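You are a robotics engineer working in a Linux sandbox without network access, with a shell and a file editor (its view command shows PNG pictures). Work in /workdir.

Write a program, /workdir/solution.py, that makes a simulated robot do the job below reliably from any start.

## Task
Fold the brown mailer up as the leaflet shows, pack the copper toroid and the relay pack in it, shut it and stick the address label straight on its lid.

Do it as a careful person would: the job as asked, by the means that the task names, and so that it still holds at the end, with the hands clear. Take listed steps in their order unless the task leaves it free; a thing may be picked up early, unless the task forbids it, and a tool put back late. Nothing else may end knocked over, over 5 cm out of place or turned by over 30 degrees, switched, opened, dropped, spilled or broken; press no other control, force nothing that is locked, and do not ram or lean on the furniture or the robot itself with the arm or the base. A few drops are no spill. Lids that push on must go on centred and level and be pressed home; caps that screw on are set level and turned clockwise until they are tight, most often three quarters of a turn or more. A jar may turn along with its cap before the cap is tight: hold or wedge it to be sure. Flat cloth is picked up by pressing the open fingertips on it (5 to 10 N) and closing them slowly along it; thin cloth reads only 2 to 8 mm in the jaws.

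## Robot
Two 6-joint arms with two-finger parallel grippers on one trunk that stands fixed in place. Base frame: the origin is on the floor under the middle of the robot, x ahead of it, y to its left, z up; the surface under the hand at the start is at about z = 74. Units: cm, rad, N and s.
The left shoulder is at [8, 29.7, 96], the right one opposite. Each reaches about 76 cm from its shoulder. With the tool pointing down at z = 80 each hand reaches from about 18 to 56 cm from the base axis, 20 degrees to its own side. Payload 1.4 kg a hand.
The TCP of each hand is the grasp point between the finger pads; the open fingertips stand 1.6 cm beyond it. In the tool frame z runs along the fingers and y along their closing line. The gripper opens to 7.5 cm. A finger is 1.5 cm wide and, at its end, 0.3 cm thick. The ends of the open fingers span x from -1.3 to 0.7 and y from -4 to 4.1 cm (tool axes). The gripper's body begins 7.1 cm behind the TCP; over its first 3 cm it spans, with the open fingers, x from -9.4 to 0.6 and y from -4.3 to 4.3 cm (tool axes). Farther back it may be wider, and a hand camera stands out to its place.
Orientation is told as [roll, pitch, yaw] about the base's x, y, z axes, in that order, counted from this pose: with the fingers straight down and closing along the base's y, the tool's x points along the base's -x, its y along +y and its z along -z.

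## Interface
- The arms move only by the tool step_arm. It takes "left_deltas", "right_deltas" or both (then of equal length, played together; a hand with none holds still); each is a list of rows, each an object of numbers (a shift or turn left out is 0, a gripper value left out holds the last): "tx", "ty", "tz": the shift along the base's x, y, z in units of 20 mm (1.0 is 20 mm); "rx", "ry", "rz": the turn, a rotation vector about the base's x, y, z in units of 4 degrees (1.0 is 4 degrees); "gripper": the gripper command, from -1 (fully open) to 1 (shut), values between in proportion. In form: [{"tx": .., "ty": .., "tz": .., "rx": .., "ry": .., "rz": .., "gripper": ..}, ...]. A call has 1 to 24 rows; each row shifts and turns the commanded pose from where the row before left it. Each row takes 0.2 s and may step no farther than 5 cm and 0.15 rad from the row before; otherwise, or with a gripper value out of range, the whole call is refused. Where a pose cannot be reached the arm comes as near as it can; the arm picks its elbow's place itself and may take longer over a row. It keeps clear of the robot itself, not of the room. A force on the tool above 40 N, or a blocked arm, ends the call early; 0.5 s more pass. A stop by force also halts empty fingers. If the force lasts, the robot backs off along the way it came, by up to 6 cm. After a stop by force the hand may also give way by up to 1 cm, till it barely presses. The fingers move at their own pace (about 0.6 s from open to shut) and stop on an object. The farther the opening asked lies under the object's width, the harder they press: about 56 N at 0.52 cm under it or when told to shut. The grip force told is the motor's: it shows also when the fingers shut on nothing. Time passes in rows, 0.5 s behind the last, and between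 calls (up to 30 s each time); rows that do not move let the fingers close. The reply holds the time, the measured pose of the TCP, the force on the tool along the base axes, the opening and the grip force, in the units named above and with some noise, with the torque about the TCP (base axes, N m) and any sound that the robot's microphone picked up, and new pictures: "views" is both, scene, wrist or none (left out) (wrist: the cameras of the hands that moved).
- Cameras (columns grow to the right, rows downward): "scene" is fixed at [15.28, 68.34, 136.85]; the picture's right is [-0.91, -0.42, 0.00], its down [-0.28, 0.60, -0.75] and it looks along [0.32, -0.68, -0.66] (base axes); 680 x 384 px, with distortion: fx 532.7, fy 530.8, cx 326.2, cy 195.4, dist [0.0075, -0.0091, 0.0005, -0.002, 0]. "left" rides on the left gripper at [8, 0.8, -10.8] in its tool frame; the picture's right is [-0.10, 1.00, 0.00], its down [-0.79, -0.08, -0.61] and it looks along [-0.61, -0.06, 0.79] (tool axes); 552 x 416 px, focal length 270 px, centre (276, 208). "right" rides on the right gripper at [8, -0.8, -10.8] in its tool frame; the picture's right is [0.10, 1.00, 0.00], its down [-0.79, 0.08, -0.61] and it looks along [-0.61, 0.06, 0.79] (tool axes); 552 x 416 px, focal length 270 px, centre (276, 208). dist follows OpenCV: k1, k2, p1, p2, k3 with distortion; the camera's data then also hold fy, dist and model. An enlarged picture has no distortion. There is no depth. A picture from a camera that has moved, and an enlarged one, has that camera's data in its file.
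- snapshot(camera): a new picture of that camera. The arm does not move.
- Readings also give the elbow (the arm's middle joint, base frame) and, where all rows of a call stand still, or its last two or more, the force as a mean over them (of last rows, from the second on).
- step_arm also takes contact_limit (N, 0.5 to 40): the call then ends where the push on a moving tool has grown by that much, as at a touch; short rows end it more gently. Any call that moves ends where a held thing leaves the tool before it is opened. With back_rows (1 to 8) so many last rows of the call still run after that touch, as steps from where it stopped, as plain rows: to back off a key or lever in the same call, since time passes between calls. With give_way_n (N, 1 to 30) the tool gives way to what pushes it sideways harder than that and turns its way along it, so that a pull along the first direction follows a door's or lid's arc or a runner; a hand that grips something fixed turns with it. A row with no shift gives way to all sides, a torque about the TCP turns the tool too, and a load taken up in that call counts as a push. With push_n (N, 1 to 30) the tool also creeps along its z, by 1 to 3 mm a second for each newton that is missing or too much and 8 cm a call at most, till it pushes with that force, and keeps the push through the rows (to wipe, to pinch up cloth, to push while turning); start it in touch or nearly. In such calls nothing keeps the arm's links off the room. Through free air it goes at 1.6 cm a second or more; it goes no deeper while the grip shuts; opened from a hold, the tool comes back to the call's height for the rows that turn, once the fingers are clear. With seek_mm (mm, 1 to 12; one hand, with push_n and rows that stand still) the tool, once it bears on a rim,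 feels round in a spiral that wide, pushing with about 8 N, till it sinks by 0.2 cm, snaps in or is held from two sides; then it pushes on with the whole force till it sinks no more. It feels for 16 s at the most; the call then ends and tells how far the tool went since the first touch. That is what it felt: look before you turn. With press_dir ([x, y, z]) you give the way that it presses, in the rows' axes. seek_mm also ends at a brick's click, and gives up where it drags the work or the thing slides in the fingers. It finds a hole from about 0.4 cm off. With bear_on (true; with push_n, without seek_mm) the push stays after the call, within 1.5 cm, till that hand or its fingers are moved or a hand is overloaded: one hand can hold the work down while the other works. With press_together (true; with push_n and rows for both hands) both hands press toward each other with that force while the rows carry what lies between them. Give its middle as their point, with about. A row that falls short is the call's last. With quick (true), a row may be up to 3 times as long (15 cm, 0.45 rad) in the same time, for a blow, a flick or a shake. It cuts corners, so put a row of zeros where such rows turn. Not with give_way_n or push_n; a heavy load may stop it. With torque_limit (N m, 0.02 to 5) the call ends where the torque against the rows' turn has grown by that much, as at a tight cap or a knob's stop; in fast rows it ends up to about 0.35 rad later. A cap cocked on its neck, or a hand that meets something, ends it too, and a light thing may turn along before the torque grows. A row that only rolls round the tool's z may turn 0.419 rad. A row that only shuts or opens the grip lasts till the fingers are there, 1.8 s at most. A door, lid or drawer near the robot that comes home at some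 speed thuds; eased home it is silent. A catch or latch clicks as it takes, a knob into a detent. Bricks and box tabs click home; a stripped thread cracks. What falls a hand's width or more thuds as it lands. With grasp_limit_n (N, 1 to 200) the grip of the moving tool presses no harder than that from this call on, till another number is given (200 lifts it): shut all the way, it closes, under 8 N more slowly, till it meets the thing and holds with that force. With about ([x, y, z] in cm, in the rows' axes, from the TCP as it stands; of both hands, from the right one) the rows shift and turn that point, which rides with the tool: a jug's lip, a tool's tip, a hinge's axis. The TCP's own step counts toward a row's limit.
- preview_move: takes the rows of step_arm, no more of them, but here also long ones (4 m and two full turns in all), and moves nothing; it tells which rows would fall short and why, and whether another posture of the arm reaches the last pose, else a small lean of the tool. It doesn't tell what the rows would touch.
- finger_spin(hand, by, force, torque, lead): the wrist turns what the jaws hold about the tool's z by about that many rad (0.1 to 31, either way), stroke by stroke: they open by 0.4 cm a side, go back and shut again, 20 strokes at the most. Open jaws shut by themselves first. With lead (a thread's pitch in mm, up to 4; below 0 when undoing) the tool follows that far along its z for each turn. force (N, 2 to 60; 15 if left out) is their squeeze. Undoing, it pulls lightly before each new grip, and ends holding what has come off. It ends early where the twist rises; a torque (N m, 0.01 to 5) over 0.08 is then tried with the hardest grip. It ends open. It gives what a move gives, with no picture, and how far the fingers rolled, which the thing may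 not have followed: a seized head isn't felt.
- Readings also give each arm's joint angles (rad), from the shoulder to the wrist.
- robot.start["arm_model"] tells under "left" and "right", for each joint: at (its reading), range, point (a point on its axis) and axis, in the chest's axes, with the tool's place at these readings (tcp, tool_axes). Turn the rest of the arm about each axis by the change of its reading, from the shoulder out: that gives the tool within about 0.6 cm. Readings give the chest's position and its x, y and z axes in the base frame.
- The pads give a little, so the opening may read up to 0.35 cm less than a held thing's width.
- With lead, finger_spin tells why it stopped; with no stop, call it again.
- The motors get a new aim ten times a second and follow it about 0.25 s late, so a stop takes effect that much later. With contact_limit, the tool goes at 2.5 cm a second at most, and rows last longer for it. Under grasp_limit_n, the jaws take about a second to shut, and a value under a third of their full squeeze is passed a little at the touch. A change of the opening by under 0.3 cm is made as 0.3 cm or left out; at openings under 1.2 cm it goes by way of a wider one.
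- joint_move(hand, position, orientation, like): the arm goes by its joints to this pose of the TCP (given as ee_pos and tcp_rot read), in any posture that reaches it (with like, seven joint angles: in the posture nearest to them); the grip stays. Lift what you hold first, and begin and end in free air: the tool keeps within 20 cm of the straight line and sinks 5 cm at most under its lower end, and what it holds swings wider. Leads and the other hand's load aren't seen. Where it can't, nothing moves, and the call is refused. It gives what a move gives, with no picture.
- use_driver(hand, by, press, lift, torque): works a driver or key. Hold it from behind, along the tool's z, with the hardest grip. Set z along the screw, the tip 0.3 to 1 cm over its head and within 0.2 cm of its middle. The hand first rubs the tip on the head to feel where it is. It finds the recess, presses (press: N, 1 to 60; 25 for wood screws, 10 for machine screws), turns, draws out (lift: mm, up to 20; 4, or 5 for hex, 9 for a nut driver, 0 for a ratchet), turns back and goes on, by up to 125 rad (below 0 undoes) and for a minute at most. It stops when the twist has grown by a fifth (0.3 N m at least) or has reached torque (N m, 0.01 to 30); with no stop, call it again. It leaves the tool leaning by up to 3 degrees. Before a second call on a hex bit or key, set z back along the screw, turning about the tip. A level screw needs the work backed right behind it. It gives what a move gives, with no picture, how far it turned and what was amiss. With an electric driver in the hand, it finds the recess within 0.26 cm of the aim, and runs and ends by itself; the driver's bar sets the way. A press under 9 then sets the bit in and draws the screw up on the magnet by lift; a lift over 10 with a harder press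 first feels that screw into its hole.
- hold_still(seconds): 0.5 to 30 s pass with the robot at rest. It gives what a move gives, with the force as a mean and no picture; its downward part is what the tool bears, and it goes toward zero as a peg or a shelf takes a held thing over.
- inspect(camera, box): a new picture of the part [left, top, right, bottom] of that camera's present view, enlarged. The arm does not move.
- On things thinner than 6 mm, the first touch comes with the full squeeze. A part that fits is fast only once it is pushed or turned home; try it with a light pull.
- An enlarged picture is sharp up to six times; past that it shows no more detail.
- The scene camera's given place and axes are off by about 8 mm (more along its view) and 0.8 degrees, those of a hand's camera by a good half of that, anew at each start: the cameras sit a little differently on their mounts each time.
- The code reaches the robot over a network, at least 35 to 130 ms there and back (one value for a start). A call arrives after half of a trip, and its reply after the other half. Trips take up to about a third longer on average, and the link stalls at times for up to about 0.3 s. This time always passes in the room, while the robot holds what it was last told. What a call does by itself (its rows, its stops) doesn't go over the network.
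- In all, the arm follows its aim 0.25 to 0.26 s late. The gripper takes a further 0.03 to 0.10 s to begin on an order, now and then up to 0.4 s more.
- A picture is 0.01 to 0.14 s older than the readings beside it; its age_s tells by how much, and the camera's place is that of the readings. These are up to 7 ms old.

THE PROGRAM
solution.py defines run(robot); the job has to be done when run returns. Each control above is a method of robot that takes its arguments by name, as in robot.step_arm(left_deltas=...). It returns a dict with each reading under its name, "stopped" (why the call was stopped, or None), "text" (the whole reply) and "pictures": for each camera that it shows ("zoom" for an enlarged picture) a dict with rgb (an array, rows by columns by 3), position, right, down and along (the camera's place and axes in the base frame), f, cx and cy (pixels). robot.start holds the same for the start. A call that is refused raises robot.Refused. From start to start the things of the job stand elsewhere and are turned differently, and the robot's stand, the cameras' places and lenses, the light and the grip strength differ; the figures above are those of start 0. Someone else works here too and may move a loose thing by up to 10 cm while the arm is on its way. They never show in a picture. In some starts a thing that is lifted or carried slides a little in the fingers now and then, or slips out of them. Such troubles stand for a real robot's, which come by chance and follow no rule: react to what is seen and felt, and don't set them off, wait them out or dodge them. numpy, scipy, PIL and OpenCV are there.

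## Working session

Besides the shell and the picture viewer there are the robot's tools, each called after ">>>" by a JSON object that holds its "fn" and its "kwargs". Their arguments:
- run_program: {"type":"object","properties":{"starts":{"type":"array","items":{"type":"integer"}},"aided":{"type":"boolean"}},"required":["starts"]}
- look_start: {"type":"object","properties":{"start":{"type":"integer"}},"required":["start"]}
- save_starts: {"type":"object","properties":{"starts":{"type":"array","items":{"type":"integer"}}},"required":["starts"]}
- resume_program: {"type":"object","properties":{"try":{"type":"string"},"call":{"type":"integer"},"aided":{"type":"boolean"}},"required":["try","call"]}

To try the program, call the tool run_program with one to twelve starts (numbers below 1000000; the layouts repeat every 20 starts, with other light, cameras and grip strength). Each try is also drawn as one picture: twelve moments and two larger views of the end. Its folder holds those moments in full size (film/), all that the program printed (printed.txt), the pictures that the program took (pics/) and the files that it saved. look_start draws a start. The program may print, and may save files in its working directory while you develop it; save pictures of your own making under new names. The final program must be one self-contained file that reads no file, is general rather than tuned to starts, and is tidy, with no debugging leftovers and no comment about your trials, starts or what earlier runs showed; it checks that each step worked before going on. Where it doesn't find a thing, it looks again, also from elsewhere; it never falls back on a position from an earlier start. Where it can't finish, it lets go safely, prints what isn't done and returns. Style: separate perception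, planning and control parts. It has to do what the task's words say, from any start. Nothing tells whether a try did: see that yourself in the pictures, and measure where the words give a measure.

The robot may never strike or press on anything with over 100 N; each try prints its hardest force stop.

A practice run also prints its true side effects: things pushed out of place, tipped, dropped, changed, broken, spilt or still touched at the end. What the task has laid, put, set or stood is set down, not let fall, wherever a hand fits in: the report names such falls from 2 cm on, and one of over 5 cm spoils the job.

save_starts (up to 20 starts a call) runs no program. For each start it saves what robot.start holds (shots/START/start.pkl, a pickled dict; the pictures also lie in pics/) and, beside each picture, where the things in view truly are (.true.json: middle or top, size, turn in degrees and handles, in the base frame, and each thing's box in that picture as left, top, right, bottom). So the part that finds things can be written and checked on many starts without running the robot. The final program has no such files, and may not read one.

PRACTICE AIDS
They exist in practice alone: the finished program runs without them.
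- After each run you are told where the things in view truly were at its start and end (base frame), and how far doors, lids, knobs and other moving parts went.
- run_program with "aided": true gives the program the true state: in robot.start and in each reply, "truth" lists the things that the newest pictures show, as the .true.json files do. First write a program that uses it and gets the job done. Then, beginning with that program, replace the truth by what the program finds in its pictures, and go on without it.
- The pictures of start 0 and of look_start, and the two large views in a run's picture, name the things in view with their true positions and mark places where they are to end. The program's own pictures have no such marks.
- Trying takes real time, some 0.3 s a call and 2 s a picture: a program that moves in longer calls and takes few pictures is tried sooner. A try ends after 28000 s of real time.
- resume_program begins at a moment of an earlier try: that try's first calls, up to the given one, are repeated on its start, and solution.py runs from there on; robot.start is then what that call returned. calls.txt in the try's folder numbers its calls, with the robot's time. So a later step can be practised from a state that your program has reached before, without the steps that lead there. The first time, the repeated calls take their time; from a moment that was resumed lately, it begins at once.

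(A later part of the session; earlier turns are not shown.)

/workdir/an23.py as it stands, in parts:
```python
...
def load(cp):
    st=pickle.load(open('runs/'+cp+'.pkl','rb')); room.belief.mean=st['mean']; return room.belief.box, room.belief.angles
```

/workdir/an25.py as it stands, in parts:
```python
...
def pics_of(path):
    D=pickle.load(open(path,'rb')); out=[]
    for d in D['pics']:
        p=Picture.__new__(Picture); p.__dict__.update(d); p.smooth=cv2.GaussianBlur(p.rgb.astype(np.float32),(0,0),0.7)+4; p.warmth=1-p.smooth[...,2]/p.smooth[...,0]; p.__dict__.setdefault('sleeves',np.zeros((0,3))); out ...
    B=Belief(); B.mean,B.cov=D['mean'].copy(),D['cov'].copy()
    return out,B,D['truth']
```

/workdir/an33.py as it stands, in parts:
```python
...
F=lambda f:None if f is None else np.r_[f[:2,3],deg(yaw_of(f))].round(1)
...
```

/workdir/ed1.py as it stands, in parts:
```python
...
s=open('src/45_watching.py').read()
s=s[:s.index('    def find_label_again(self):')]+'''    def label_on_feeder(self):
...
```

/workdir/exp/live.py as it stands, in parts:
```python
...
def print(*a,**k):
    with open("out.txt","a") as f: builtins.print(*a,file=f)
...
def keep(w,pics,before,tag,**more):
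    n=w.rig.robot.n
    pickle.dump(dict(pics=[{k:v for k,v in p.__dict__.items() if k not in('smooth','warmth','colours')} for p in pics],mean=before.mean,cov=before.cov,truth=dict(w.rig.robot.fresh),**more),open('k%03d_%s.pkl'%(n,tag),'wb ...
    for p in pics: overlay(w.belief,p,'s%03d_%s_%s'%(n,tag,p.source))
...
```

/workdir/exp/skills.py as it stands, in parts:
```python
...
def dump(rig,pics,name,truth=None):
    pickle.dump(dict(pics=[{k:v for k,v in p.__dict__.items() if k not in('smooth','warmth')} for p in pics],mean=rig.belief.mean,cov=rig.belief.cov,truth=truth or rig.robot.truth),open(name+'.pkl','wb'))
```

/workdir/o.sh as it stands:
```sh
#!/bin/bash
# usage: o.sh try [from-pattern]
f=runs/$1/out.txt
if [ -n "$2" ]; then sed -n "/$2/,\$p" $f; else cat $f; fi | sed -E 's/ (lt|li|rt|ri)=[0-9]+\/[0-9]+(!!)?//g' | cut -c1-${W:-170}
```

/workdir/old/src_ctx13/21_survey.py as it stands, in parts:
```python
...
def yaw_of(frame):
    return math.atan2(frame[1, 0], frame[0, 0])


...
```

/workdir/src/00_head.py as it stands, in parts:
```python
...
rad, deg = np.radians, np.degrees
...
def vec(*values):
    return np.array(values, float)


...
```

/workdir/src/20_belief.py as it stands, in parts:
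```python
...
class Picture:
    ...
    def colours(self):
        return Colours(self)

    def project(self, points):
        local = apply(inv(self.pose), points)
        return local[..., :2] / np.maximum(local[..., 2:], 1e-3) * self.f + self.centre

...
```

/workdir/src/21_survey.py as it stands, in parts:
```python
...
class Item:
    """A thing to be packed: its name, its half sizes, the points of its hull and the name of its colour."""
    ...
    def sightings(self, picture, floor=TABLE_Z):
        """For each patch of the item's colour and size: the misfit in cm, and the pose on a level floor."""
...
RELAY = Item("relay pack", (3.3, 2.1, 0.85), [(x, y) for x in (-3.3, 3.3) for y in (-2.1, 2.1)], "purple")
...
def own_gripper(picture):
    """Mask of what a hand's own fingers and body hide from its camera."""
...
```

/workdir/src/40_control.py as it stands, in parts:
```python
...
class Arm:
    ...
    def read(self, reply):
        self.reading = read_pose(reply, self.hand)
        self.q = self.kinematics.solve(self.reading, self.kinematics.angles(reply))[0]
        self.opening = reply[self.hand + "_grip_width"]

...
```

```bash
cd /workdir && ./o.sh 143_start179 "TASK lid" | head -60 | cut -c1-200; echo; ./o.sh 143_start198 | head -50 | cut -c1-200
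```

```text
TASK lid call 619 t 1325 real 1665 cpu 135
  look[623] box [ 39.1   0.8 -93.3] err [-1.5  0.1 -0.3]
     held[626] l tip [-3.3 -4.7  2.6] w 0.00 f [1.5, 0.4, 3.3]  
  look[629] box [ 39.8   0.6 -95.9] err [-1.5  0.   0.1]
     wedged[630] r tip [ 0.1  1.3 12.1] w 4.52 f [6.8, 2.4, 1.9]  tuck=103 lid=13 front=89 rg=88 lg=89 back=91
   [632] stopped in row 8 (right hand): the held thing left the tool; the commanded pose is now the measured one
     kept[637] r tip [ 0.5  0.1 11.3] w 4.41 f [-1.7, 1.0, 0.3] lag [-0.   0.4 -0.1] more [ 0.3  2.8 -0.3] 
     kept[639] r tip [ 0.5  0.  10.4] w 4.35 f [4.4, 0.6, 1.4] lag [-0.1 -0.1  0.2] more [0.  2.6 0.2] 
     kept[643] r tip [ 0.4 -0.3 10.1] w 4.21 f [1.2, -1.1, 5.5] lag [ 0.1 -0.2 -0.1] more [ 0.1  0.9 -0.3] 
   [644] stopped in row 3 (right hand): the held thing left the tool; the commanded pose is now the measured one
     kept[649] r tip [ 0.4 -0.7  9.5] w 4.12 f [4.2, -0.4, 7.7] lag [ 0.1 -0.2 -0.2] more [ 0.2 -0.7 -1.6] 
   [650] stopped in row 2 (right hand): the held thing left the tool; the commanded pose is now the measured one
   [652] stopped in row 4 (right hand): the held thing left the tool; the commanded pose is now the measured one
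     kept[657] r tip [ 0.3 -0.7  9. ] w 3.51 f [3.5, -1.6, 10.7] lag [ 0.1 -0.3 -0.3] more [ 0.9 -2.8 -3.3] 
   [658] stopped in row 3 (right hand): the held thing left the tool; the commanded pose is now the measured one
   [661] stopped in row 2 (right hand): the arm was blocked (hand on something outside); the commanded pose is now the 
lid: a hand was stopped
     trouble: front=90 tuck=85 lg=89 lid=10 back=91 rg=88 ['shut', 'shut', 'keep_to', 'play', 'play', 'play_rows', '<lambda>', '_', 'send']
  obs[673] box [ 38.6   0.8 -99.1] err [-1.6  0.1 -0.1] lid=10/10 tuck=85/83 lg=89/88 rg=88/87
TASK lid call 673 t 1406 real 1777 cpu 142
  move [ 38.6   0.8 -99.1] -> [ 37.5   9.  -92. ]
  look[678] box [ 38.6   0.8 -99.1] err [-1.6  0.1 -0.1]
     slid[680] l tip [-16.9  -3.7   3.1] w 0.00 f [6.0, 8.1, -0.1] lags [ 0.3  0.   0.2 -0.1] right [ -5.5 -15.4   5.6] 
  obs[685] box [ 37.4   9.2 -91.3] err [-1.6  0.  -0.3] lid=10/10 tuck=85/84 lg=89/88 rg=88/87
  look[689] box [ 37.4   9.2 -91.3] err [-1.6  0.  -0.3]
     held[692] r tip [ 3.4 -4.8  2.6] w 0.00 f [-2.3, -1.3, 4.5]  
  look[693] box [ 37.8   9.2 -91.1] err [-1.5 -0.1 -0.1]
     wedged[694] l tip [-0.5  1.2 11.4] w 4.52 f [8.9, -0.5, 1.9]  tuck=110 lid=16 front=90 lg=89 rg=88 back=90
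     kept[698] l tip [-0.6  0.3 11.2] w 4.44 f [0.2, 0.8, -1.6] lag [0.1 0.1 0. ] more [0.6 1.5 1.2] 
     kept[699] l tip [-0.6 -0.1 10.7] w 4.35 f [9.6, 1.2, 3.3] lag [ 0.  -0.1 -0.1] more [0.7 1.4 1.1] 
     kept[703] l tip [-0.5 -0.6 10.2] w 4.18 f [0.8, 2.2, 5.5] lag [-0.1 -0.1 -0.1] more [0.4 0.2 0. ] 
   [704] stopped in row 3 (left hand): the held thing left the tool; the commanded pose is now the measured one
     kept[706] l tip [-0.4 -1.   9.5] w 4.06 f [6.4, 1.0, 1.8] lag [-0.1 -0.1 -0.1] more [ 0.3  0.1 -0.1] 
   [707] stopped in row 6 (left hand): the held thing left the tool; the commanded pose is now the measured one
     kept[709] l tip [-0.4 -1.2  9. ] w 3.45 f [5.7, -0.3, 2.8] lag [-0.1 -0.1 -0.2] more [ 0.2  0.  -0.3] 
     kept[711] l tip [-0.4 -1.5  8.6] w 3.36 f [1.8, -0.1, 6.8] lag [-0.2  0.1 -0.2] more [-0.1  0.  -0.8] 
     kept[713] l tip [-0.4 -2.   7.9] w 3.36 f [2.1, 0.3, 8.0] lag [-0.1  0.1 -0.1] more [-0.4  0.2 -1.2] 
     kept[717] l tip [-0.5 -2.4  7.3] w 3.51 f [-1.4, 1.8, 10.0] lag [-0.   0.2 -0.2] more [-0.7  0.7 -2.5] 
     led[717] l tip [-0.5 -2.4  7.3] w 3.51 f [-1.4, 1.8, 10.0]  tuck=128 lid=64 front=90 rg=88 lg=89 back=91
     pressed[719] l tip [-0.7 -3.9  5.7] w 6.41 f [3.7, -1.2, 11.8]  lid=91 front=89 tuck=88 rg=88 lg=89
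  obs[728] box [ 38.    9.8 -83.4] err [-1.6  0.  -0.4] lid=80/82 tuck=97/86!! lg=89/90 rg=88/90
TASK lid call 728 t 1528 real 1981 cpu 154
     pressed[731] l tip [ 0.3 -2.4  5.5] w 0.00 f [1.3, 0.7, 12.6]  lid=91 tuck=88 front=89 back=91 rg=88 lg=89
  obs[737] box [ 37.8   9.9 -84.2] err [-1.5 -0.1 -0.2] lid=91/94 lg=89/90 rg=88/90
TASK label call 737 t 1571 real 2042 cpu 157
  label right [ 33.   -40.1   81.6  -52.72] [34.3, -40.2, 81.6] -53.0 0
  move [ 37.8   9.9 -84.2] -> [ 37.5 -12.  -76. ]
  look[744] box [ 37.8   9.9 -84.3] err [-1.5 -0.1 -0.3] lid=91/95
     slid[746] l tip [15.5 -4.1  5.5] w 0.00 f [-5.5, 9.3, 6.0] lags [ 0.2 -0.4  0.6 -0.1] right [6.5 5.1 4.6] 
     slid[747] l tip [15.5 -4.1  5.5] w 0.00 f [-6.0, 7.7, 8.3] lags [ 0.1 -0.4  0.4 -0.1] right [-2.1  1.7  2.8] 
  obs[752] box [ 37.3 -11.6 -79. ] err [-1.5  0.1  0. ] lg=89/90 rg=88/90
  move [ 37.3 -11.6 -79. ] -> [ 37.5  -9.  -67. ]
  look[757] box [ 37.2 -11.6 -79. ] err [-1.6  0.1  0. ] lid=91/94
     slid[759] l tip [-8.5 -1.1  5.5] w 0.00 f [5.4, -8.7, 5.7] lags [-0.1 -0.1  1.   0.5] right [-8.  -4.2  7.8] 
     slid[760] l tip [-8.3 -1.   5.6] w 0.00 f [-4.3, 3.6, 1.9] lags [-0.2  0.1  0.9  0.7] right [-5.4 -1.9  7.6] 
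     slid[761] l tip [-9.1 -1.6  5.6] w 0.00 f [0.2, -0.6, 3.0] lags [ 0.5 -0.6 -2.3 -0.7] right [-4.6 -0.6  0.3] 
  obs[767] box [ 37.6  -9.  -68.6] err [-1.3  0.   0.4] front=89/86 lid=90/92 tuck=88/86 lg=89/90 rg=88/90
  label right [ 32.82 -40.22  81.65 -52.95] [34.3, -40.2, 81.6] -53.0 0
     pinched[779] r tip [ 30.5 -16.    8. ] w 0.00 f [0.3, 2.7, -1.9]  lg=89 lid=90 tuck=88 front=89 back=91
     twisted[781] r tip [ 30.3 -16.1   8.3] w 0.00 f [1.3, -5.1, 1.6]  

  survey[50] box [ 43.1   4.5 -77.6] err [-0.2 -0.2  0.4] 
   edge 30.0 side -57.5 label [ 59.5 -31.  -56. ] [('relay pack', array([69.7, 26.1, 40.6])), ('copper toroid', array([66.3, 42.4,  0. ]))]
TASK calibration call 50 t 57 real 87 cpu 16
  look[52] box [ 42.7   4.6 -77.5] err [-0.6 -0.1  0.5] 
  look[54] box [ 42.6   4.6 -77.5] err [-0.7 -0.1  0.5] 
  look[56] box [ 42.6   4.6 -77.5] err [-0.7 -0.1  0.5] 
  look[58] box [ 42.5   4.6 -77.5] err [-0.8 -0.1  0.5] 
  look[60] box [ 42.5   4.6 -77.5] err [-0.8 -0.1  0.5] 
  look[62] box [ 42.5   4.6 -77.5] err [-0.8 -0.1  0.5] 
  look[64] box [ 42.8   4.9 -77.2] err [-0.5  0.2  0.8] 
  look[66] box [ 42.9   4.9 -77.1] err [-0.4  0.2  0.9] 
  look[68] box [ 42.9   5.  -77.1] err [-0.4  0.3  0.9] 
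  look[70] box [ 42.9   5.  -77. ] err [-0.4  0.3  1. ] 
  obs[74] box [ 42.9   5.  -77.3] err [-0.4  0.3  0.7] 
TASK clearing call 74 t 99 real 124 cpu 20
  item relay pack False [69.7 26.1 40.6] [69.3, 26.1, 74.8] -130.0
clearing: the relay pack was not found
     trouble:  ['clear_the_way', 'park', 'drag', 'reach_item', 'search_item']
  obs[106] box [ 42.9   5.  -77.2] err [-0.4  0.3  0.8] 
TASK clearing call 106 t 140 real 164 cpu 25
clearing: the relay pack was not found
     trouble:  ['clear_the_way', 'search_item']
  obs[133] box [ 42.9   5.  -77.2] err [-0.4  0.3  0.8] 
TASK clearing call 133 t 166 real 189 cpu 27
clearing: the relay pack was not found
     trouble:  ['clear_the_way', 'search_item']
  obs[160] box [ 42.9   5.  -77.2] err [-0.4  0.3  0.8] 
TASK clearing call 160 t 193 real 216 cpu 30
  item copper toroid True [65.7 43.3  0. ] [66.2, 42.3, 74.8] -167.0
     taken[192] l tip [-32.2  31.1   0.7] w 4.39 f [8.3, 3.9, -0.2]  
     set down[201] l tip [-33.4   1.2   0.7] w 4.39 f [-1.6, 0.8, 6.2]  
  obs[207] box [ 42.9   5.  -77.2] err [-0.4  0.3  0.8] 
TASK clearing call 207 t 253 real 270 cpu 34
  item relay pack True [68.8 26.9 52.4] [69.3, 26.1, 74.8] -130.0
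  item relay pack True [59.5 28.8 52.4] [60.0, 28.2, 74.8] -131.0
  obs[222] box [ 42.9   5.  -77.2] err [-0.4  0.3  0.8] 
TASK clearing call 222 t 274 real 284 cpu 35
  obs[226] box [ 42.9   5.  -77.2] err [-0.4  0.3  0.8] 
TASK front call 226 t 276 real 287 cpu 35
  look[228] box [ 42.9   5.  -77.2] err [-0.4  0.3  0.8] 
     catch[236] l tip [-3.2 -7.5  0.4] w 5.75 f [-4.4, 0.4, 19.9] attempt 0 press 15.5 squeeze 14.0 
     rolled[239] l tip [-3.3 -6.8  1.1] w 4.58 f [-3.0, -0.8, 16.3]  
  obs[246] box [ 43.4   5.2 -77.9] err [-0.4  0.3  0.1] 
TASK front call 246 t 315 real 319 cpu 38
  look[248] box [ 43.4   5.2 -77.9] err [-0.4  0.3  0.1] 
     catch[256] l tip [-3.1 -7.1  0.4] w 6.51 f [-2.0, -0.5, 19.7] attempt 1 press 17.3 squeeze 12.9 
     rolled[259] l tip [-3.2 -6.4  1. ] w 4.41 f [-5.7, 1.5, 18.3]  
  obs[266] box [ 43.3   5.3 -78.1] err [-0.4  0.3 -0.1] 
TASK front call 266 t 355 real 351 cpu 40
  look[268] box [ 43.3   5.3 -78. ] err [-0.4  0.3  0. ] 
```

```bash
cd /workdir && cat src/45_watching.py
```

```text
# ---------------------------------------------------------------- control: looking

ITEMS = (RELAY, TOROID)


class Watcher:
    """Takes the cameras to where they are needed, and keeps track of where things are."""

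    def __init__(self, rig):
        self.rig, self.belief, self.room, self.arms = rig, rig.belief, rig.room, rig.arms
        self.scene = Picture(rig.robot.start["pictures"]["scene"], "scene")
        self.places, self.label, self.locked = {}, None, set()

    @property
    def table(self):
        return self.room.things["table"]

    def note_item(self, item, frame):
        self.places[item], self.room.things[item.name] = frame, item.block(frame)

    def forget_item(self, item):
        self.places.pop(item, None)
        self.room.things.pop(item.name, None)

    def note_label(self, frame):
        self.label, self.room.things["feeder"] = frame, feeder_block(frame)

    def pictures(self, *hands):
        for hand in hands:
            self.belief.hand_moved(hand)
        return [self.rig.picture(hand) for hand in hands]

    def close_up(self, source, points):
        """An enlarged picture of the part of a camera's view that holds these points, or None if they are outside it."""
        view = self.scene if source == "scene" else self.rig.wrap_picture(self.rig.robot.start["pictures"][source], source)
        self.belief.place_camera(view)
        pixels = view.project(points)
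        half = view.size / 2 * np.clip((np.ptp(pixels, axis=0) / view.size).max(), 0.17, 1)
        middle = (pixels.min(0) + pixels.max(0)) / 2
        if np.any(np.abs(middle - view.size / 2) > view.size / 2):
            return None
        middle = np.clip(middle, half, view.size - half)
        return self.rig.picture(source, np.r_[middle - half, middle + half])

    def tour(self, shift):
        """Pictures of the whole table from both hands."""
        pictures = []
        for poses in survey_poses(shift):
            self.rig.travel(dict.fromkeys(HANDS, 0), **poses)
            pictures += self.pictures(*HANDS)
        return pictures

    def on_table(self, point):
        return self.table.edge < point[0] < 80 and abs(point[1]) < 55

    def find_mounts(self):
        """Learns where each camera sits on its hand from the fingertips, as two close-ups with different grounds show them."""
        seen = {hand: [] for hand in HANDS}
        for poses in itertools.chain(survey_poses(4), survey_poses(0), [{hand: rest_pose(hand) for hand in HANDS}]):
            self.rig.travel(dict.fromkeys(seen, OPEN), **poses)
            for hand in list(seen):
                arm = self.arms[hand]
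                if arm.opening <= OPEN - 0.1:
                    continue
                mount = find_fingertips(self.rig.picture(hand, [156, 115, 396, 245]), arm.mount)
                if mount is not None and any(gap(mount, other)[0] < 0.12 for other in seen[hand]):
                    arm.mount = mount
                    del seen[hand]
                elif mount is not None:
                    seen[hand].append(mount)
            if not seen:
                break

    def survey(self):
        """Finds the flat blank, the table's bounds, the items and the label."""
        for shift in (0, 4, 2, 6):
            self.belief.forget()
            self.room.things.clear()
            seen = self.tour(shift)
            pictures = [self.rig.picture("scene")] + seen
            if not fit_blank(self.belief, pictures):
                continue
            self.room.things["table"] = Table(seen, self.belief.box)
            label, frames = find_label(seen, self.table.edge), [item.find(pictures, self.on_table) for item in ITEMS]
            if any(frame is None for frame in frames + [label]) or out_of_place(self.belief, seen, self.table):
                continue
            self.note_label(label)
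            for item, frame in zip(ITEMS, frames):
                self.note_item(item, frame)
            self.table.clear(np.min([thing.distance(TABLE_GRID) for thing in self.room.without("table").things.values()], 0) < 3)
            return
        raise Trouble("the things of the job were not all found")

    def calibrate(self):
        """Learns the arms' errors from varied views of the flat blank."""
        middle = np.clip(self.belief.box[:3, 3], [34, -8, TABLE_Z], [42, 8, TABLE_Z])
        for hand in HANDS:
            for tool in calibration_poses(self.room, hand, middle):
                self.visit(hand, tool)
                self.look(hand)

    def look(self, *hands, hinges=()):
        """Refines the mailer's pose from where these hands are; the named hinges may stand at any angle."""
        pictures, before = self.pictures(*hands), self.belief.copy()
        reassess(self.belief, pictures, hinges, self.table)
        if out_of_place(self.belief, pictures, self.table):
            self.belief.take_over(before)
            raise Trouble("the mailer is not where it was")

    def overview(self):
        """Pictures of the whole mailer: from both hands, and from the scene camera if it has it in view."""
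        self.rig.travel(dict.fromkeys(HANDS, 0), **vantages(self.room, self.belief.box, self.belief.angles))
        points = apply(self.belief.box, mailer_points(self.belief.angles))
        scene = self.close_up("scene", np.vstack([points + 5 * way for way in (X, -X, Y, -Y, Z)]))
        return self.pictures(*HANDS) + ([] if scene is None else [scene])

    def observe(self, hinges=()):
        """Measures the mailer anew, when these of its hinges may have come to any angle."""
        free = [name for name in HINGES if name not in self.locked]
        self.belief.loosen([self.belief.hinge(name) for name in free], rad(1.5))
        self.belief.nudged(0.15, 0.7)
        pictures, before = self.overview(), self.belief.copy()
        reassess(self.belief, pictures, [name for name in free if name in hinges], self.table)
        flat = all(angle < rad(30) for angle in before.angles.values())
        for search in ([], free, free):
            if not out_of_place(self.belief, pictures[:2], self.table):
                break
            self.belief.take_over(before)
            self.belief.nudged(1, 4)
            if flat and search and (frame := find_blank(pictures := self.tour(0))) is not None:
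                self.belief.put(frame, 2, 6)
            relocate(self.belief, pictures[:2])
            pictures = self.overview()
            reassess(self.belief, pictures, [name for name in free if name in hinges or name in search], self.table)
        if out_of_place(self.belief, pictures[:2], self.table):
            raise Trouble("the mailer was not found again")
        for item, place in list(self.places.items()):
            frame = item.find(pictures, lambda point: np.linalg.norm(point - place[:3, 3]) < 13)
            if frame is not None and gap(frame, place)[0] > 2:
                self.note_item(item, frame)

    def sight_item(self, item, hand):
        """Whether a hand's camera shows an item near its noted place; notes the new one."""
        place = self.places[item][:3, 3]
        frame = item.find(self.pictures(hand), lambda point: np.linalg.norm(point - place) < 13)
        if frame is not None:
            self.note_item(item, frame)
        return frame is not None

    def search_item(self, item):
        """Looks all over the table for an item."""
        self.forget_item(item)
        for shift in (0, 4):
            frame = item.find(self.tour(shift) + [self.rig.picture("scene")], self.on_table)
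            if frame is not None:
                return self.note_item(item, frame)
        raise Trouble(f"the {item.name} was not found")

    def vantage(self, hand, frame, bearings, elevations, distances, room=None):
        """A pose from which a hand sees a frame's origin; the bearings count from its x."""
        card = apply(self.belief.box, mailer_points(self.belief.angles))
        return vantage(room or self.room, hand, frame[:3, 3], yaw_of(frame) + rad(np.array(bearings)), elevations, distances, card)

    def visit(self, hand, tool):
        self.rig.travel({hand: 0}, **{hand: tool, OTHER[hand]: rest_pose(OTHER[hand])})

    def over_lid(self, hand):
        bearings = 90 - SIDES[hand] * vec(90, 105, 75, 120, 140)
        return self.vantage(hand, self.belief.box @ LABEL_PLACE, bearings, (50, 42, 58), (26, 30))

    def beside_label(self, hand, steps):
        """A pose from which a hand sees the face of the label that the other holds over the lid, clear of that one's steps."""
        bearings, room = 90 - SIDES[hand] * vec(72, 60, 84, 95, 105, 120, 140), self.room.beside(OTHER[hand], steps)
        return self.vantage(hand, self.belief.box @ LABEL_PLACE, bearings, (50, 42, 34), (27, 31, 35), room)

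    def visit_any(self, vantage):
        """Takes the hand that has the more room for it to its vantage; returns that hand."""
        tools = {hand: vantage(hand) for hand in HANDS}
        hand = max(HANDS, key=lambda hand: min(1.4, self.room.leeway(hand, self.room.postures(hand, tools[hand], OPEN))))
        self.visit(hand, tools[hand])
        return hand

    def contents(self):
        """The items that are seen to lie in the open mailer."""
        bearings = lambda hand: SIDES[hand] * vec(20, 0, 40, 60, 90) - 90
        hand = self.visit_any(lambda hand: self.vantage(hand, self.belief.box, bearings(hand), (72, 66, 60), (30, 27)))
        picture, = self.pictures(hand)
        return [item for item in ITEMS if item.lies_in(picture, self.belief.box)]

    def label_on_lid(self):
        """The label's pose on the lid, or None if it is not seen there."""
        hand = self.visit_any(self.over_lid)
        self.look(hand)
        return self.sight_label(hand, self.belief.box @ LABEL_PLACE)

    def sight_label(self, hand, frame, freedom=None, least=0.6):
        """The label's pose as a hand's camera shows it near a frame, or None if less than a share of its outline is seen."""
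        picture = self.close_up(hand, apply(frame, 2 * LABEL_HALF * np.array([X, -X, Y, -Y])))
        found, share = (None, 0) if picture is None else fit_label(picture, frame, freedom)
        return found if share > least else None

    def label_on_feeder(self):
        """Whether a close look shows the label at its noted place; notes the new one."""
        self.visit("right", self.vantage("right", self.label, (-90, -65, -115, -40, -140, 0, 180), (55, 65, 45), (25, 29)))
        label = self.sight_label("right", self.label)
        if label is not None:
            self.note_label(label)
        return label is not None

    def find_label_again(self):
        """Measures the label on its feeder from nearby; if it is not there, looks all over the table."""
        for shift in (None, 0, 4):
            label = self.label if shift is None else find_label(self.tour(shift), self.table.edge)
            if label is not None:
                self.note_label(label)
                if self.label_on_feeder():
                    return
        raise Trouble("the label was not found")
```

```bash
cd /workdir && ls runs/143_start198 | head -60 | tr '\n' ' '; ls runs/143_start198/pics | head -70 | tr '\n' ' '; cat an25.py; grep -n "class Item" -B2 -A95 src/21_survey.py; sed -n 1,75p src/55_things.py
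```

```text
beam.pkl calls.txt cp050.pkl cp074.pkl cp106.pkl cp133.pkl cp160.pkl cp207.pkl cp222.pkl cp226.pkl cp246.pkl cp266.pkl cp286.pkl cp306.pkl cp326.pkl cp339.pkl cp366.pkl cp410.pkl cp447.pkl cp472.pkl cp496.pkl cp516.pkl cp537.pkl cp557.pkl cp591.pkl cp625.pkl cp654.pkl cp660.pkl cp688.pkl cp694.pkl cp718.pkl cp743.pkl cp780.pkl cp841.pkl cp878.pkl cp901.pkl film film.png k050_survey.pkl k052_look.pkl k054_look.pkl k056_look.pkl k058_look.pkl k060_look.pkl k062_look.pkl k064_look.pkl k066_look.pkl k068_look.pkl k070_look.pkl k074_obs.pkl k078_item.pkl k106_obs.pkl k133_obs.pkl k160_obs.pkl k184_item.pkl k207_obs.pkl k211_item.pkl k218_item.pkl k222_obs.pkl k226_obs.pkl 000_left.json 000_left.png 000_right.json 000_right.png 000_scene.json 000_scene.png 002_zoom.json 002_zoom.png 003_zoom.json 003_zoom.png 006_zoom.json 006_zoom.png 007_zoom.json 007_zoom.png 009_zoom.json 009_zoom.png 012_zoom.json 012_zoom.png 014_left.json 014_left.png 015_right.json 015_right.png 018_left.json 018_left.png 019_right.json 019_right.png 021_left.json 021_left.png 022_right.json 022_right.png 023_scene.json 023_scene.png 025_left.json 025_left.png 026_right.json 026_right.png 029_left.json 029_left.png 030_right.json 030_right.png 033_left.json 033_left.png 034_right.json 034_right.png 035_scene.json 035_scene.png 038_left.json 038_left.png 039_right.json 039_right.png 042_left.json 042_left.png 043_right.json 043_right.png 045_left.json 045_left.png 046_right.json 046_right.png 047_scene.json 047_scene.png 049_left.json 049_left.png 050_right.json 050_right.png 053_left.json 053_left.png 054_right.json 054_right.png 056_left.json 056_left.png exec(open('an0.py').read())
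def pics_of(path):
    D=pickle.load(open(path,'rb')); out=[]
    for d in D['pics']:
        p=Picture.__new__(Picture); p.__dict__.update(d); p.smooth=cv2.GaussianBlur(p.rgb.astype(np.float32),(0,0),0.7)+4; p.warmth=1-p.smooth[...,2]/p.smooth[...,0]; p.__dict__.setdefault('sleeves',np.zeros((0,3))); out.append(p)
    B=Belief(); B.mean,B.cov=D['mean'].copy(),D['cov'].copy()
    return out,B,D['truth']
44-
45-
46:class Item:
47-    """A thing to be packed: its name, its half sizes, the points of its hull and the name of its colour."""
48-
49-    def __init__(self, name, half, outline, colour):
50-        self.name, self.half, self.colour = name, vec(*half), colour
51-        self.hull = np.array([(x, y, z) for x, y in outline for z in (0, 2 * half[2])])
52-        self.round = half[0] == half[1]
53-
54-    def block(self, frame):
55-        return Block(frame @ pose(self.half * Z), self.half)
56-
57-    def sightings(self, picture, floor=TABLE_Z):
58-        """For each patch of the item's colour and size: the misfit in cm, and the pose on a level floor."""
59-        mask = getattr(picture.colours, self.colour).astype(np.uint8)
60-        scale = picture.f / np.linalg.norm(picture.on_level(picture.centre, floor) - picture.pose[:3, 3])
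61-        count, labels = cv2.connectedComponents(cv2.dilate(mask, disc(min(0.35 * scale, 12))))
62-        directions = np.array([heading(angle)[:2] for angle in rad(np.arange(0, 360, 15))]).T
63-        found = []
64-        for index in np.flatnonzero(np.bincount((labels * mask).ravel(), minlength=count)[1:] > 25) + 1:
65-            pixels = np.argwhere((labels == index) & (mask > 0))[:, ::-1]
66-            middle = picture.on_level(pixels.mean(0), floor + self.half[2])
67-            depth = apply(inv(picture.pose), middle)[2]
68-            if not 5 < depth < 130 or not 0.5 < np.ptp(pixels, axis=0).max() * depth / picture.f / (2 * self.half[0]) < 2.2:
69-                continue
70-            extent = (pixels @ directions).max(0)
71-            misses = lambda state: ((picture.project(apply(level(*state, floor), self.hull)) @ directions).max(0)
72-                                    - extent) * depth / picture.f
73-            fit = min((least_squares(misses, [*middle[:2], yaw], loss="soft_l1", f_scale=0.15)
74-                       for yaw in rad([0] if self.round else [0, 60, 120])), key=lambda fit: fit.cost)
75-            found.append((np.sqrt(np.mean(fit.fun ** 2)), level(*fit.x[:2], 0 if self.round else fit.x[2], floor)))
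76-        return [(misfit, frame) for misfit, frame in found if misfit < 0.55]
77-
78-    def find(self, pictures, likely):
79-        """The item's pose on which most of these pictures agree, among the likely places, or None."""
80-        seen = [(misfit, frame) for picture in pictures for misfit, frame in self.sightings(picture) if likely(frame[:3, 3])]
81-        support = lambda frame: sum(1 - misfit for misfit, other in seen if gap(frame, other)[0] < 3)
82-        return max(seen, key=lambda pair: support(pair[1]) - 3 * pair[0])[1] if seen else None
83-
84-    def lies_in(self, picture, box):
85-        """Whether a picture from above shows a good part of the item's top within the open mailer."""
86-        floor = patch((-8, 8), (-4.5, 4.5)) + 2 * self.half[2] * Z
87-        shown = sample(np.float32(getattr(picture.colours, self.colour)), picture.project(apply(box, floor))[None])
88-        return shown.sum() * (CELL / 2) ** 2 > 3
89-
90-
91-TOROID = Item("copper toroid", (2.3, 2.3, 0.85), [2.25 * heading(a)[:2] for a in rad(np.arange(0, 360, 15))], "copper")
92-RELAY = Item("relay pack", (3.3, 2.1, 0.85), [(x, y) for x in (-3.3, 3.3) for y in (-2.1, 2.1)], "purple")
93-
94-# The label's frame: x along its long side, y from its free edge into the feeder.
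95-LABEL_HALF, LABEL_HEIGHT = vec(4, 2.6, 0), 7.6
96-
97-
98-def patch(x_range, y_range):
99-    return np.array([(x, y, 0.0) for x in np.arange(*x_range, CELL / 2) for y in np.arange(*y_range, CELL / 2)])
100-
101-
102-def feeder_block(label):
103-    return Block(label @ pose((0, 5.7, -3.8)), (6, 5.9, 3.75))
104-
105-
106-def white_paper(picture, distance):
107-    """How bright the picture is, with fine print wiped out, for paper at this distance."""
108-    return cv2.morphologyEx(picture.smooth[..., 2], cv2.MORPH_CLOSE, disc(max(1, 0.3 * picture.f / distance)))
109-
110-
111-def find_label(pictures, edge):
112-    """The label's rough pose on its dark feeder, which stands beyond the table's near edge and faces it; or None."""
113-    sums = np.zeros((2, *TABLE_GRID.shape[:2]))
114-    for picture in pictures:
115-        colours = picture.colours
116-        white = cv2.morphologyEx(np.uint8((colours.light > 0.55) & ~colours.brown), cv2.MORPH_CLOSE, disc(2))
117-        clear = ~own_gripper(picture)
118-        sums += [from_above(picture, image * clear, LABEL_HEIGHT) for image in (white * 1.0 - (colours.dark & (white == 0)), 1)]
119-    top = np.vstack([patch((-5.5, 5.5), (3.2, 9))] + 3 * [patch((-5.7, -4.5), (0.3, 3.2)), patch((4.5, 5.7), (0.3, 3.2))])
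120-    evidence = sums[0] / (sums[1] + 0.3) * (TABLE_GRID[..., 0] > edge + 3)
121-    frame, score = best_match(evidence, patch((-3.6, 3.6), (-2.2, 2.2)), top, range(-152, -27, 4))
122-    return raised(frame, LABEL_HEIGHT) if score > 0.9 else None
123-
124-
125-def own_gripper(picture):
126-    """Mask of what a hand's own fingers and body hide from its camera."""
127-    mask = np.zeros(picture.rgb.shape[:2], np.uint8)
128-    if picture.source != "scene":
129-        tool = picture.pose @ inv(picture.mount)
130-        finger = np.array([(x, y + picture.opening / 2, TIP + 0.4 - back) for back in (0, 3, 7.5)
131-                           for low, high, thickness in [finger_section(back)] for x in (low - 0.3, high)
132-                           for y in (-0.3, thickness + 0.4)])
133-        body = np.array([(x, y, -6.3) for x in (-9.8, 0.9) for y in (-5.2, 5.2)] + [(-9.8, y, -10) for y in (-5.2, 5.2)])
134-        for part in (finger, finger * [1, -1, 1], body):
135-            corners = np.clip(picture.project(apply(tool, part)), -3000, 3000).astype(np.int32)
136-            cv2.fillConvexPoly(mask, cv2.convexHull(corners), 1)
137-    return mask > 0
138-
139-
140-def fit_label(picture, frame, freedom=None):
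141-    """Shifts and turns the label's pose within its plane until its edges lie on steps from white to a darker ground; returns
# ---------------------------------------------------------------- control: the items and the label


class Handling:
    """Moves the items, and brings the label from its feeder to the lid."""

    ITEM_GRIP = 20  # N

    def __init__(self, bench):
        self.bench, self.rig, self.watcher = bench, bench.rig, bench.watcher
        self.belief, self.room, self.arms = bench.belief, bench.room, bench.arms

    def reach_item(self, item, planner):
        """Brings a hand over an item, wherever it is by then; returns the plan for moving it."""
        for _ in range(4):
            planned = self.watcher.places[item]
            plan = planner(planned)
            if plan is None:
                raise Trouble(f"no room to move the {item.name}")
            self.rig.travel({plan.hand: plan.opening}, **{plan.hand: plan.approach, OTHER[plan.hand]: rest_pose(OTHER[plan.hand])})
            self.rig.settle(plan.hand, within=0.25, tries=2)
            if not self.watcher.sight_item(item, plan.hand):
                self.watcher.search_item(item)
                continue
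            frame = min((self.watcher.places[item] @ level(0, 0, turn, 0) for turn in (0, math.pi)),
                        key=lambda f: gap(f, planned)[1])
            if gap(frame, planned)[0] < 1.5 and gap(frame, planned)[1] < rad(12):
                plan.aim(frame)
                if self.room.body_leeway(plan.hand, self.room.commanded(plan.hand, [Step(plan.taking, plan.opening)])).min() > 0.4:
                    return plan
        raise Trouble(f"the {item.name} did not stay where it was seen")

    def drag(self, item, planner):
        """Draws an item over the table as a planner tells."""
        plan = self.reach_item(item, planner)
        self.rig.go(speed=1.2, **{plan.hand: raised(plan.taking, 1.5)})
        self.rig.settle(plan.hand, within=0.25, tries=2)
        self.rig.play({plan.hand: plan.stroke})
        self.watcher.note_item(item, plan.result)
        self.rig.go(**{plan.hand: pose(plan.shift) @ plan.approach})
        self.watcher.sight_item(item, plan.hand)

    def holds(self, plan):
        return self.arms[plan.hand].opening > min(plan.width, 4.2) - 1.2

    def transfer(self, item, planner, into_box):
        """Picks an item up and sets it down as a planner tells."""
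        plan = self.reach_item(item, planner)
        hand = plan.hand
        self.rig.go(speed=1.6, **{hand: plan.taking @ pose(-2.8 * Z)})
        self.rig.settle(hand, within=0.25, tries=2)
        self.rig.go(speed=0.8, **{hand: raised(plan.taking, 0.1)})
        if (self.arms[hand].tool - plan.taking)[2, 3] > 1.1:
            raise Trouble(f"a finger came down on the {item.name}")
        self.rig.settle(hand, within=0.15, tries=3)
        self.rig.grip(hand, 0, self.ITEM_GRIP)
        plan.taken(self.arms[hand].tool)
        self.bench.note("taken", hand)
        try:
            if abs(self.arms[hand].opening - plan.width) > 0.8:
                raise Trouble(f"the fingers missed the {item.name}")
            self.carry(plan, [raised(plan.taking, 1)] + plan.way)
            if into_box:
                self.aim_at_box(plan)
            self.carry(plan, [plan.above(plan.height)] * 2)
            self.rig.settle(hand, within=0.15, tries=2)
            self.carry(plan, [plan.above(z) for z in np.r_[np.arange(plan.height - 1.2, 1.5, -1.2), 1.2, 0.9]])
            self.rig.settle(hand, within=0.2, tries=2)
            self.carry(plan, [plan.above(z) for z in (0.5, 0.2, -0.1)])
        except Trouble:
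            self.put_down(plan)
            self.watcher.forget_item(item)
            raise
        self.bench.note("set down", hand)
        self.let_item_go(plan, plan.above(0))
```

```bash
cd /workdir && cat > an109.py <<'E'
exec(open('an33.py').read())
P,B,T=pics_of('runs/143_start198/k078_item.pkl')
p=P[-1]; print(p.source,len(P)); 
m=p.colours.purple
im=np.hstack([p.rgb,np.repeat(m[...,None]*255,3,2).astype(np.uint8)])
print(m.sum(), RELAY.sightings(p))
P2,B,T=pics_of('runs/143_start198/k211_item.pkl'); q=P2[-1]; m2=q.colours.purple; print(m2.sum(),[(a,F(f)) for a,f in RELAY.sightings(q)])
im=np.vstack([im,np.hstack([q.rgb,np.repeat(m2[...,None]*255,3,2).astype(np.uint8)])])
cv2.imwrite('v/a.jpg',im[...,::-1])
P,B,T=pics_of('runs/143_start198/k050_survey.pkl')
for p in P: print(p.source,p.colours.purple.sum(),[(round(a,2),F(f)) for a,f in RELAY.sightings(p)])
E
python3 an109.py; sed -n 1,44p src/21_survey.py
```

```text
left 1
1878 []
2126 [(np.float64(0.20894911675704053), array([68.8, 26.9, 52.4]))]
left 168 []
right 113 []
left 185 []
right 0 []
left 249 []
right 230 []
scene 64 []
left 311 []
right 147 []
left 76 []
right 0 []
left 376 []
right 301 []
scene 62 []
left 244 []
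right 122 []
left 132 []
right 0 []
left 310 []
right 269 []
scene 66 []
left 367 []
right 162 []
left 0 []
right 0 []
left 461 [(np.float64(0.43), array([69.7, 26.1, 40.6]))]
right 345 []
scene 63 []
# ---------------------------------------------------------------- perception: the table and what is on it

CELL = 0.5
TABLE_GRID = np.stack(np.meshgrid(np.arange(6, 86, CELL), np.arange(-62, 62, CELL), [TABLE_Z], indexing="ij"), -1)[:, :, 0]


def from_above(picture, image, height=0.0):
    """An image of the picture's size, laid out on the table's grid at a height above it; 0 where out of view."""
    points = TABLE_GRID + height * Z
    return sample(image.astype(np.float32), picture.project(points)) * (apply(inv(picture.pose), points)[..., 2] > 1)


def best_match(evidence, inside, around, yaws=range(0, 360, 4)):
    """The level pose that puts one set of points on high evidence and another on low, and the difference (up to 2)."""
    half = int(np.linalg.norm(around[:, :2], axis=1).max() / CELL) + 2
    best = (-np.inf, None)
    for yaw in rad(yaws):
        kernel = np.zeros((2 * half + 1,) * 2, np.float32)
        for points, weight in ((inside, 1), (around, -1)):
            cells = np.rint(points[:, :2] @ rot(Z * yaw)[:2, :2].T / CELL).astype(int) + half
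            np.add.at(kernel, tuple(cells.T), weight / len(points))
        scores = cv2.filter2D(evidence.astype(np.float32), -1, kernel, borderType=cv2.BORDER_CONSTANT)
        if scores.max() > best[0]:
            best = (scores.max(), level(*TABLE_GRID[np.unravel_index(scores.argmax(), scores.shape)][:2], yaw))
    return best[1], best[0]


BLANK = mailer_points({})


def beside(points, near, far):
    """Points of a grid whose distance from the given ones lies in a range."""
    low, high = points.min(0) - far, points.max(0) + far
    grid = np.stack(np.meshgrid(np.arange(low[0], high[0], CELL), np.arange(low[1], high[1], CELL), [0.0]), -1).reshape(-1, 3)
    distance = cKDTree(points[:, :2]).query(grid[:, :2])[0]
    return grid[(distance > near) & (distance < far)]


def find_blank(pictures):
    """The flat blank's rough pose, or None."""
    votes = [from_above(picture, picture.colours.card * 1.0 - picture.colours.pale) for picture in pictures]
    frame, score = best_match(np.sum(votes, 0) / (np.abs(votes).sum(0) + 0.5), BLANK, beside(BLANK, 1, 4))
    return frame if score > 0.7 else None
```

View /workdir/v/a.jpg

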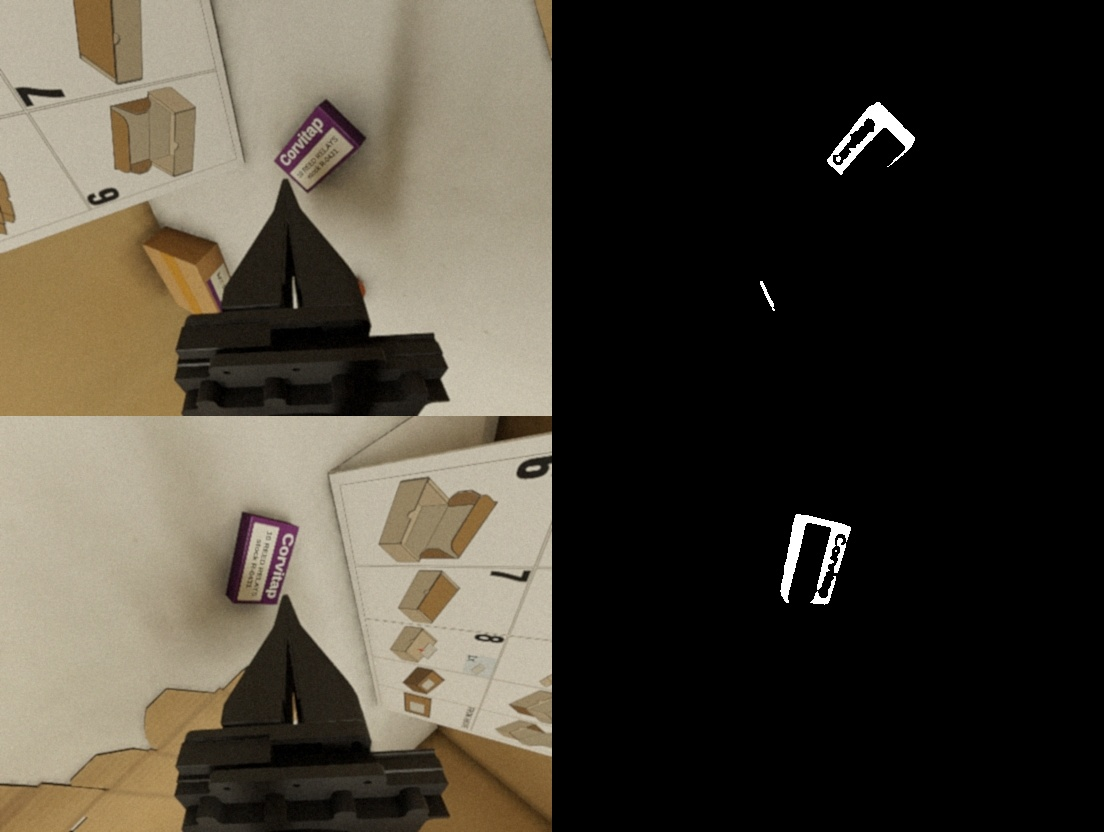

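```bash
cd /workdir && grep -n "class Colours" -A32 src/*.py | cut -c1-190; cat an0.py; ls -d runs/14[0-3]_start* | wc -l; ls runs/1[34]*_start*/k*_survey.pkl | wc -l; ls runs/1[34]*_start*/k*_item.pkl | wc -l; python3 - <<'E'
import pickle
D=pickle.load(open('/workdir/runs/143_start198/k078_item.pkl','rb')); print(D.keys()); print(D['truth'][:3] if D['truth'] else None)
E
```

```text
src/20_belief.py:57:class Colours:
src/20_belief.py-58-    """Masks of a picture's colours, judged against the pale table."""
src/20_belief.py-59-
src/20_belief.py-60-    def __init__(self, picture):
src/20_belief.py-61-        rgb = picture.smooth
src/20_belief.py-62-        bright = rgb.max(2)
src/20_belief.py-63-        pale = (picture.warmth < 0.3) & (bright > 0.6 * np.percentile(bright, 95))
src/20_belief.py-64-        ground = np.median(rgb[pale], 0) if pale.mean() > 0.02 else np.percentile(bright, 95) * vec(1, 0.95, 0.87)
src/20_belief.py-65-        red, green, blue = np.moveaxis(rgb / ground, -1, 0)
src/20_belief.py-66-        self.light = green
src/20_belief.py-67-        self.dark = np.maximum(red, blue) < 0.42
src/20_belief.py-68-        self.pale = (np.abs(np.log(blue / red)) < 0.2) & (green > 0.55)
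src/20_belief.py-69-        sleeve = picture.covered() & (blue > 0.75 * red)
src/20_belief.py-70-        self.hidden = cv2.dilate(np.uint8((bright < 85) & (blue > 0.66 * red) | sleeve), np.ones((5, 5)))
src/20_belief.py-71-        self.pale &= ~sleeve
src/20_belief.py-72-        self.card = (blue < 0.75 * red) & (red < 1.4 * green) & (red > green) & (red > 0.45)
src/20_belief.py-73-        self.brown = (blue < 0.66 * red) & (red < 1.6 * green)
src/20_belief.py-74-        self.copper = (red > 1.55 * green) & (blue < 0.8 * green + 0.04) & (red > 0.25)
src/20_belief.py-75-        self.purple = (red > 1.12 * green + 0.03) & (blue > 1.1 * green + 0.03)
src/20_belief.py-76-
src/20_belief.py-77-
src/20_belief.py-78-def sample(image, pixels, border=0.0):
src/20_belief.py-79-    pixels = pixels.astype(np.float32)
src/20_belief.py-80-    return cv2.remap(image, pixels[..., 0], pixels[..., 1], cv2.INTER_LINEAR, borderValue=[border] * 3)
src/20_belief.py-81-
src/20_belief.py-82-
src/20_belief.py-83-def twisted(t, twist):
src/20_belief.py-84-    """A pose shifted, and turned about its own origin, along the base's axes."""
src/20_belief.py-85-    return pose(t[:3, 3] + twist[:3], rot(twist[3:]) @ t[:3, :3])
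src/20_belief.py-86-
src/20_belief.py-87-
src/20_belief.py-88-def gravity_torques(tool, points, axes):
src/20_belief.py-89-    """Rough torque (N m) that the links' weight puts on each joint."""
import pickle,glob,time,sys
for f in sorted(glob.glob('src/*.py')): exec(open(f).read())
np.set_printoptions(precision=1,suppress=True,linewidth=200)
st=pickle.load(open('shots/14/start.pkl','rb')); room=Room({h:Kinematics(st,h) for h in HANDS},Belief())
48
148
290
dict_keys(['pics', 'mean', 'cov', 'truth'])Traceback (most recent call last):
  File "<stdin>", line 2, in <module>
KeyError: slice(None, 3, None)
```

```bash
cd /workdir && cat > an110.py <<'E'
exec(open('an33.py').read())
import sys
rows=[]
def variants(p):
    rgb=p.smooth; bright=rgb.max(2); pale=(p.warmth<0.3)&(bright>0.6*np.percentile(bright,95))
    ground=np.median(rgb[pale],0) if pale.mean()>0.02 else np.percentile(bright,95)*vec(1,.95,.87)
    r,g,b=np.moveaxis(rgb/ground,-1,0); strong=p.colours.purple
    out={'cur':strong}
    for name,weak in (('h03',((r+b)/2>1.03*g+0.012)&(b>0.98*g)),('h05',((r+b)/2>1.05*g+0.02)&(b>g)),('h02',((r+b)/2>1.015*g+0.012)&(b>0.95*g)&(r>g))):
        n,l=cv2.connectedComponents(np.uint8(weak|strong)); keep=np.bincount(l[strong],minlength=n)>8; keep[0]=False
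        out[name]=keep[l]
    return out
import inspect
src=open('src/21_survey.py').read()
a=src.index('class Item:'); b=src.index('TOROID = ')
exec(src[a:b].replace('misfit < 0.55','misfit < 1.5')); RL=Item("relay pack",(3.3,2.1,.85),[(x,y) for x in (-3.3,3.3) for y in (-2.1,2.1)],'purple')
files=sorted(glob.glob('runs/14[23]_start*/k*_survey.pkl')+glob.glob('runs/14[23]_start*/k*_item.pkl')+glob.glob('runs/139_start*/k*_survey.pkl')+glob.glob('runs/139_start*/k*_item.pkl'))[int(sys.argv[1])::2]
for f in files:
    P,B,T=pics_of(f)
    t=(T or {}).get('relay pack')
    if t is None: continue
    if not rows: print(t)
    pos=np.array(t.get('middle',t.get('top'))); yaw=t.get('turn',t.get('turned'))
    if pos[2]>75.2: continue
    for p in P[-7:]:
        uv=p.project(pos[None])[0]
        if not(15<uv[0]<p.size[0]-15 and 15<uv[1]<p.size[1]-15) or own_gripper(p)[int(uv[1]),int(uv[0])]: continue
        V=variants(p); res={}
        if V['cur'][max(0,int(uv[1])-50):int(uv[1])+50,max(0,int(uv[0])-50):int(uv[0])+50].sum()<40: continue
        for k,m in V.items():
            p.colours.purple=m
            S=[(mi,fr) for mi,fr in RL.sightings(p) if np.linalg.norm(fr[:2,3]-pos[:2])<6]
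            S.sort(key=lambda s:s[0])
            res[k]=(S[0][0],*(S[0][1][:2,3]-pos[:2]),(deg(yaw_of(S[0][1]))-yaw+90)%180-90) if S else (9,9,9,99)
        rows.append((f,p.source,res))
pickle.dump(rows,open('v/rows%s.pkl'%sys.argv[1],'wb'))
E
(timeout 200 python3 an110.py 0 & timeout 200 python3 an110.py 1; wait) 2>&1 | tail -5; cat > an111.py <<'E'
import pickle,numpy as np
np.set_printoptions(precision=2,suppress=True,linewidth=200)
rows=pickle.load(open('v/rows0.pkl','rb'))+pickle.load(open('v/rows1.pkl','rb'))
for kind in ('survey','item'):
  for sc in (0,1):
    R=[r for r in rows if kind in r[0] and (r[1]=='scene')==sc]
    if not R: continue
    print(kind,'scene' if sc else 'hand',len(R))
    for k in R[0][2]:
        A=np.array([r[2][k] for r in R]); ok=A[:,0]<0.55
        print('  ',k,'found',ok.mean().round(2),'misfit pct',np.percentile(A[:,0],[50,75,90,97]),'yaw err pct',np.percentile(abs(A[ok,3]),[50,90,97,100]) if ok.any() else '')
E
python3 an111.py
```

```text
Traceback (most recent call last):
  File "/workdir/an110.py", line 24, in <module>
    if pos[2]>75.2: continue
       ~~~^^^
IndexError: too many indices for array: array is 0-dimensional, but 1 were indexedTraceback (most recent call last):
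  File "/workdir/an111.py", line 3, in <module>
    rows=pickle.load(open('v/rows0.pkl','rb'))+pickle.load(open('v/rows1.pkl','rb'))
                     ~~~~^^^^^^^^^^^^^^^^^^^^
FileNotFoundError: [Errno 2] No such file or directory: 'v/rows0.pkl'
```

```bash
cd /workdir && python3 - <<'E'
import pickle
D=pickle.load(open('/workdir/runs/143_start198/k078_item.pkl','rb')); print(D['truth'].get('relay pack'))
E
```

```text
{'name': 'relay pack', 'centre': [69.3, 26.1, 74.8], 'size': [6.6, 4.2, 1.7], 'yaw': -130.0, 'tilt': 0, 'foot_top_z': [74.0, 75.7]}
```

```bash
cd /workdir && sed -i "s/pos=np.array(t.get('middle',t.get('top'))); yaw=t.get('turn',t.get('turned'))/pos=np.array(t['centre']); yaw=t['yaw']/; s/    if not rows: print(t)//" an110.py; (timeout 200 python3 an110.py 0 & timeout 200 python3 an110.py 1; wait) 2>&1 | tail -5; python3 an111.py
```

```text
survey hand 113
   cur found 0.57 misfit pct [0.48 0.71 0.82 0.88] yaw err pct [ 2.57 10.94 16.02 17.28]
   h03 found 0.99 misfit pct [0.15 0.23 0.34 0.43] yaw err pct [ 1.39  6.32 11.59 18.05]
   h05 found 0.97 misfit pct [0.22 0.34 0.5  0.53] yaw err pct [ 1.95  9.89 17.16 32.87]
   h02 found 0.99 misfit pct [0.12 0.18 0.3  0.4 ] yaw err pct [ 1.21  3.73 11.01 18.27]
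survey scene 33
   cur found 0.73 misfit pct [0.33 0.6  9.   9.  ] yaw err pct [2.5  3.84 8.38 8.78]
   h03 found 0.82 misfit pct [0.1  0.12 7.47 9.  ] yaw err pct [0.44 1.69 3.2  5.23]
   h05 found 0.82 misfit pct [0.14 0.18 7.48 9.  ] yaw err pct [0.88 1.98 3.34 5.57]
   h02 found 0.82 misfit pct [0.13 0.16 7.46 9.  ] yaw err pct [ 0.97  2.26 19.37 74.82]
item hand 77
   cur found 0.91 misfit pct [0.19 0.33 0.48 0.59] yaw err pct [ 0.74  2.07  3.41 12.77]
   h03 found 0.97 misfit pct [0.09 0.12 0.19 0.37] yaw err pct [0.76 1.86 2.18 9.42]
   h05 found 0.97 misfit pct [0.11 0.14 0.2  0.4 ] yaw err pct [ 0.72  1.81  2.45 11.16]
   h02 found 0.97 misfit pct [0.07 0.09 0.17 0.35] yaw err pct [0.82 1.77 2.03 9.45]
```

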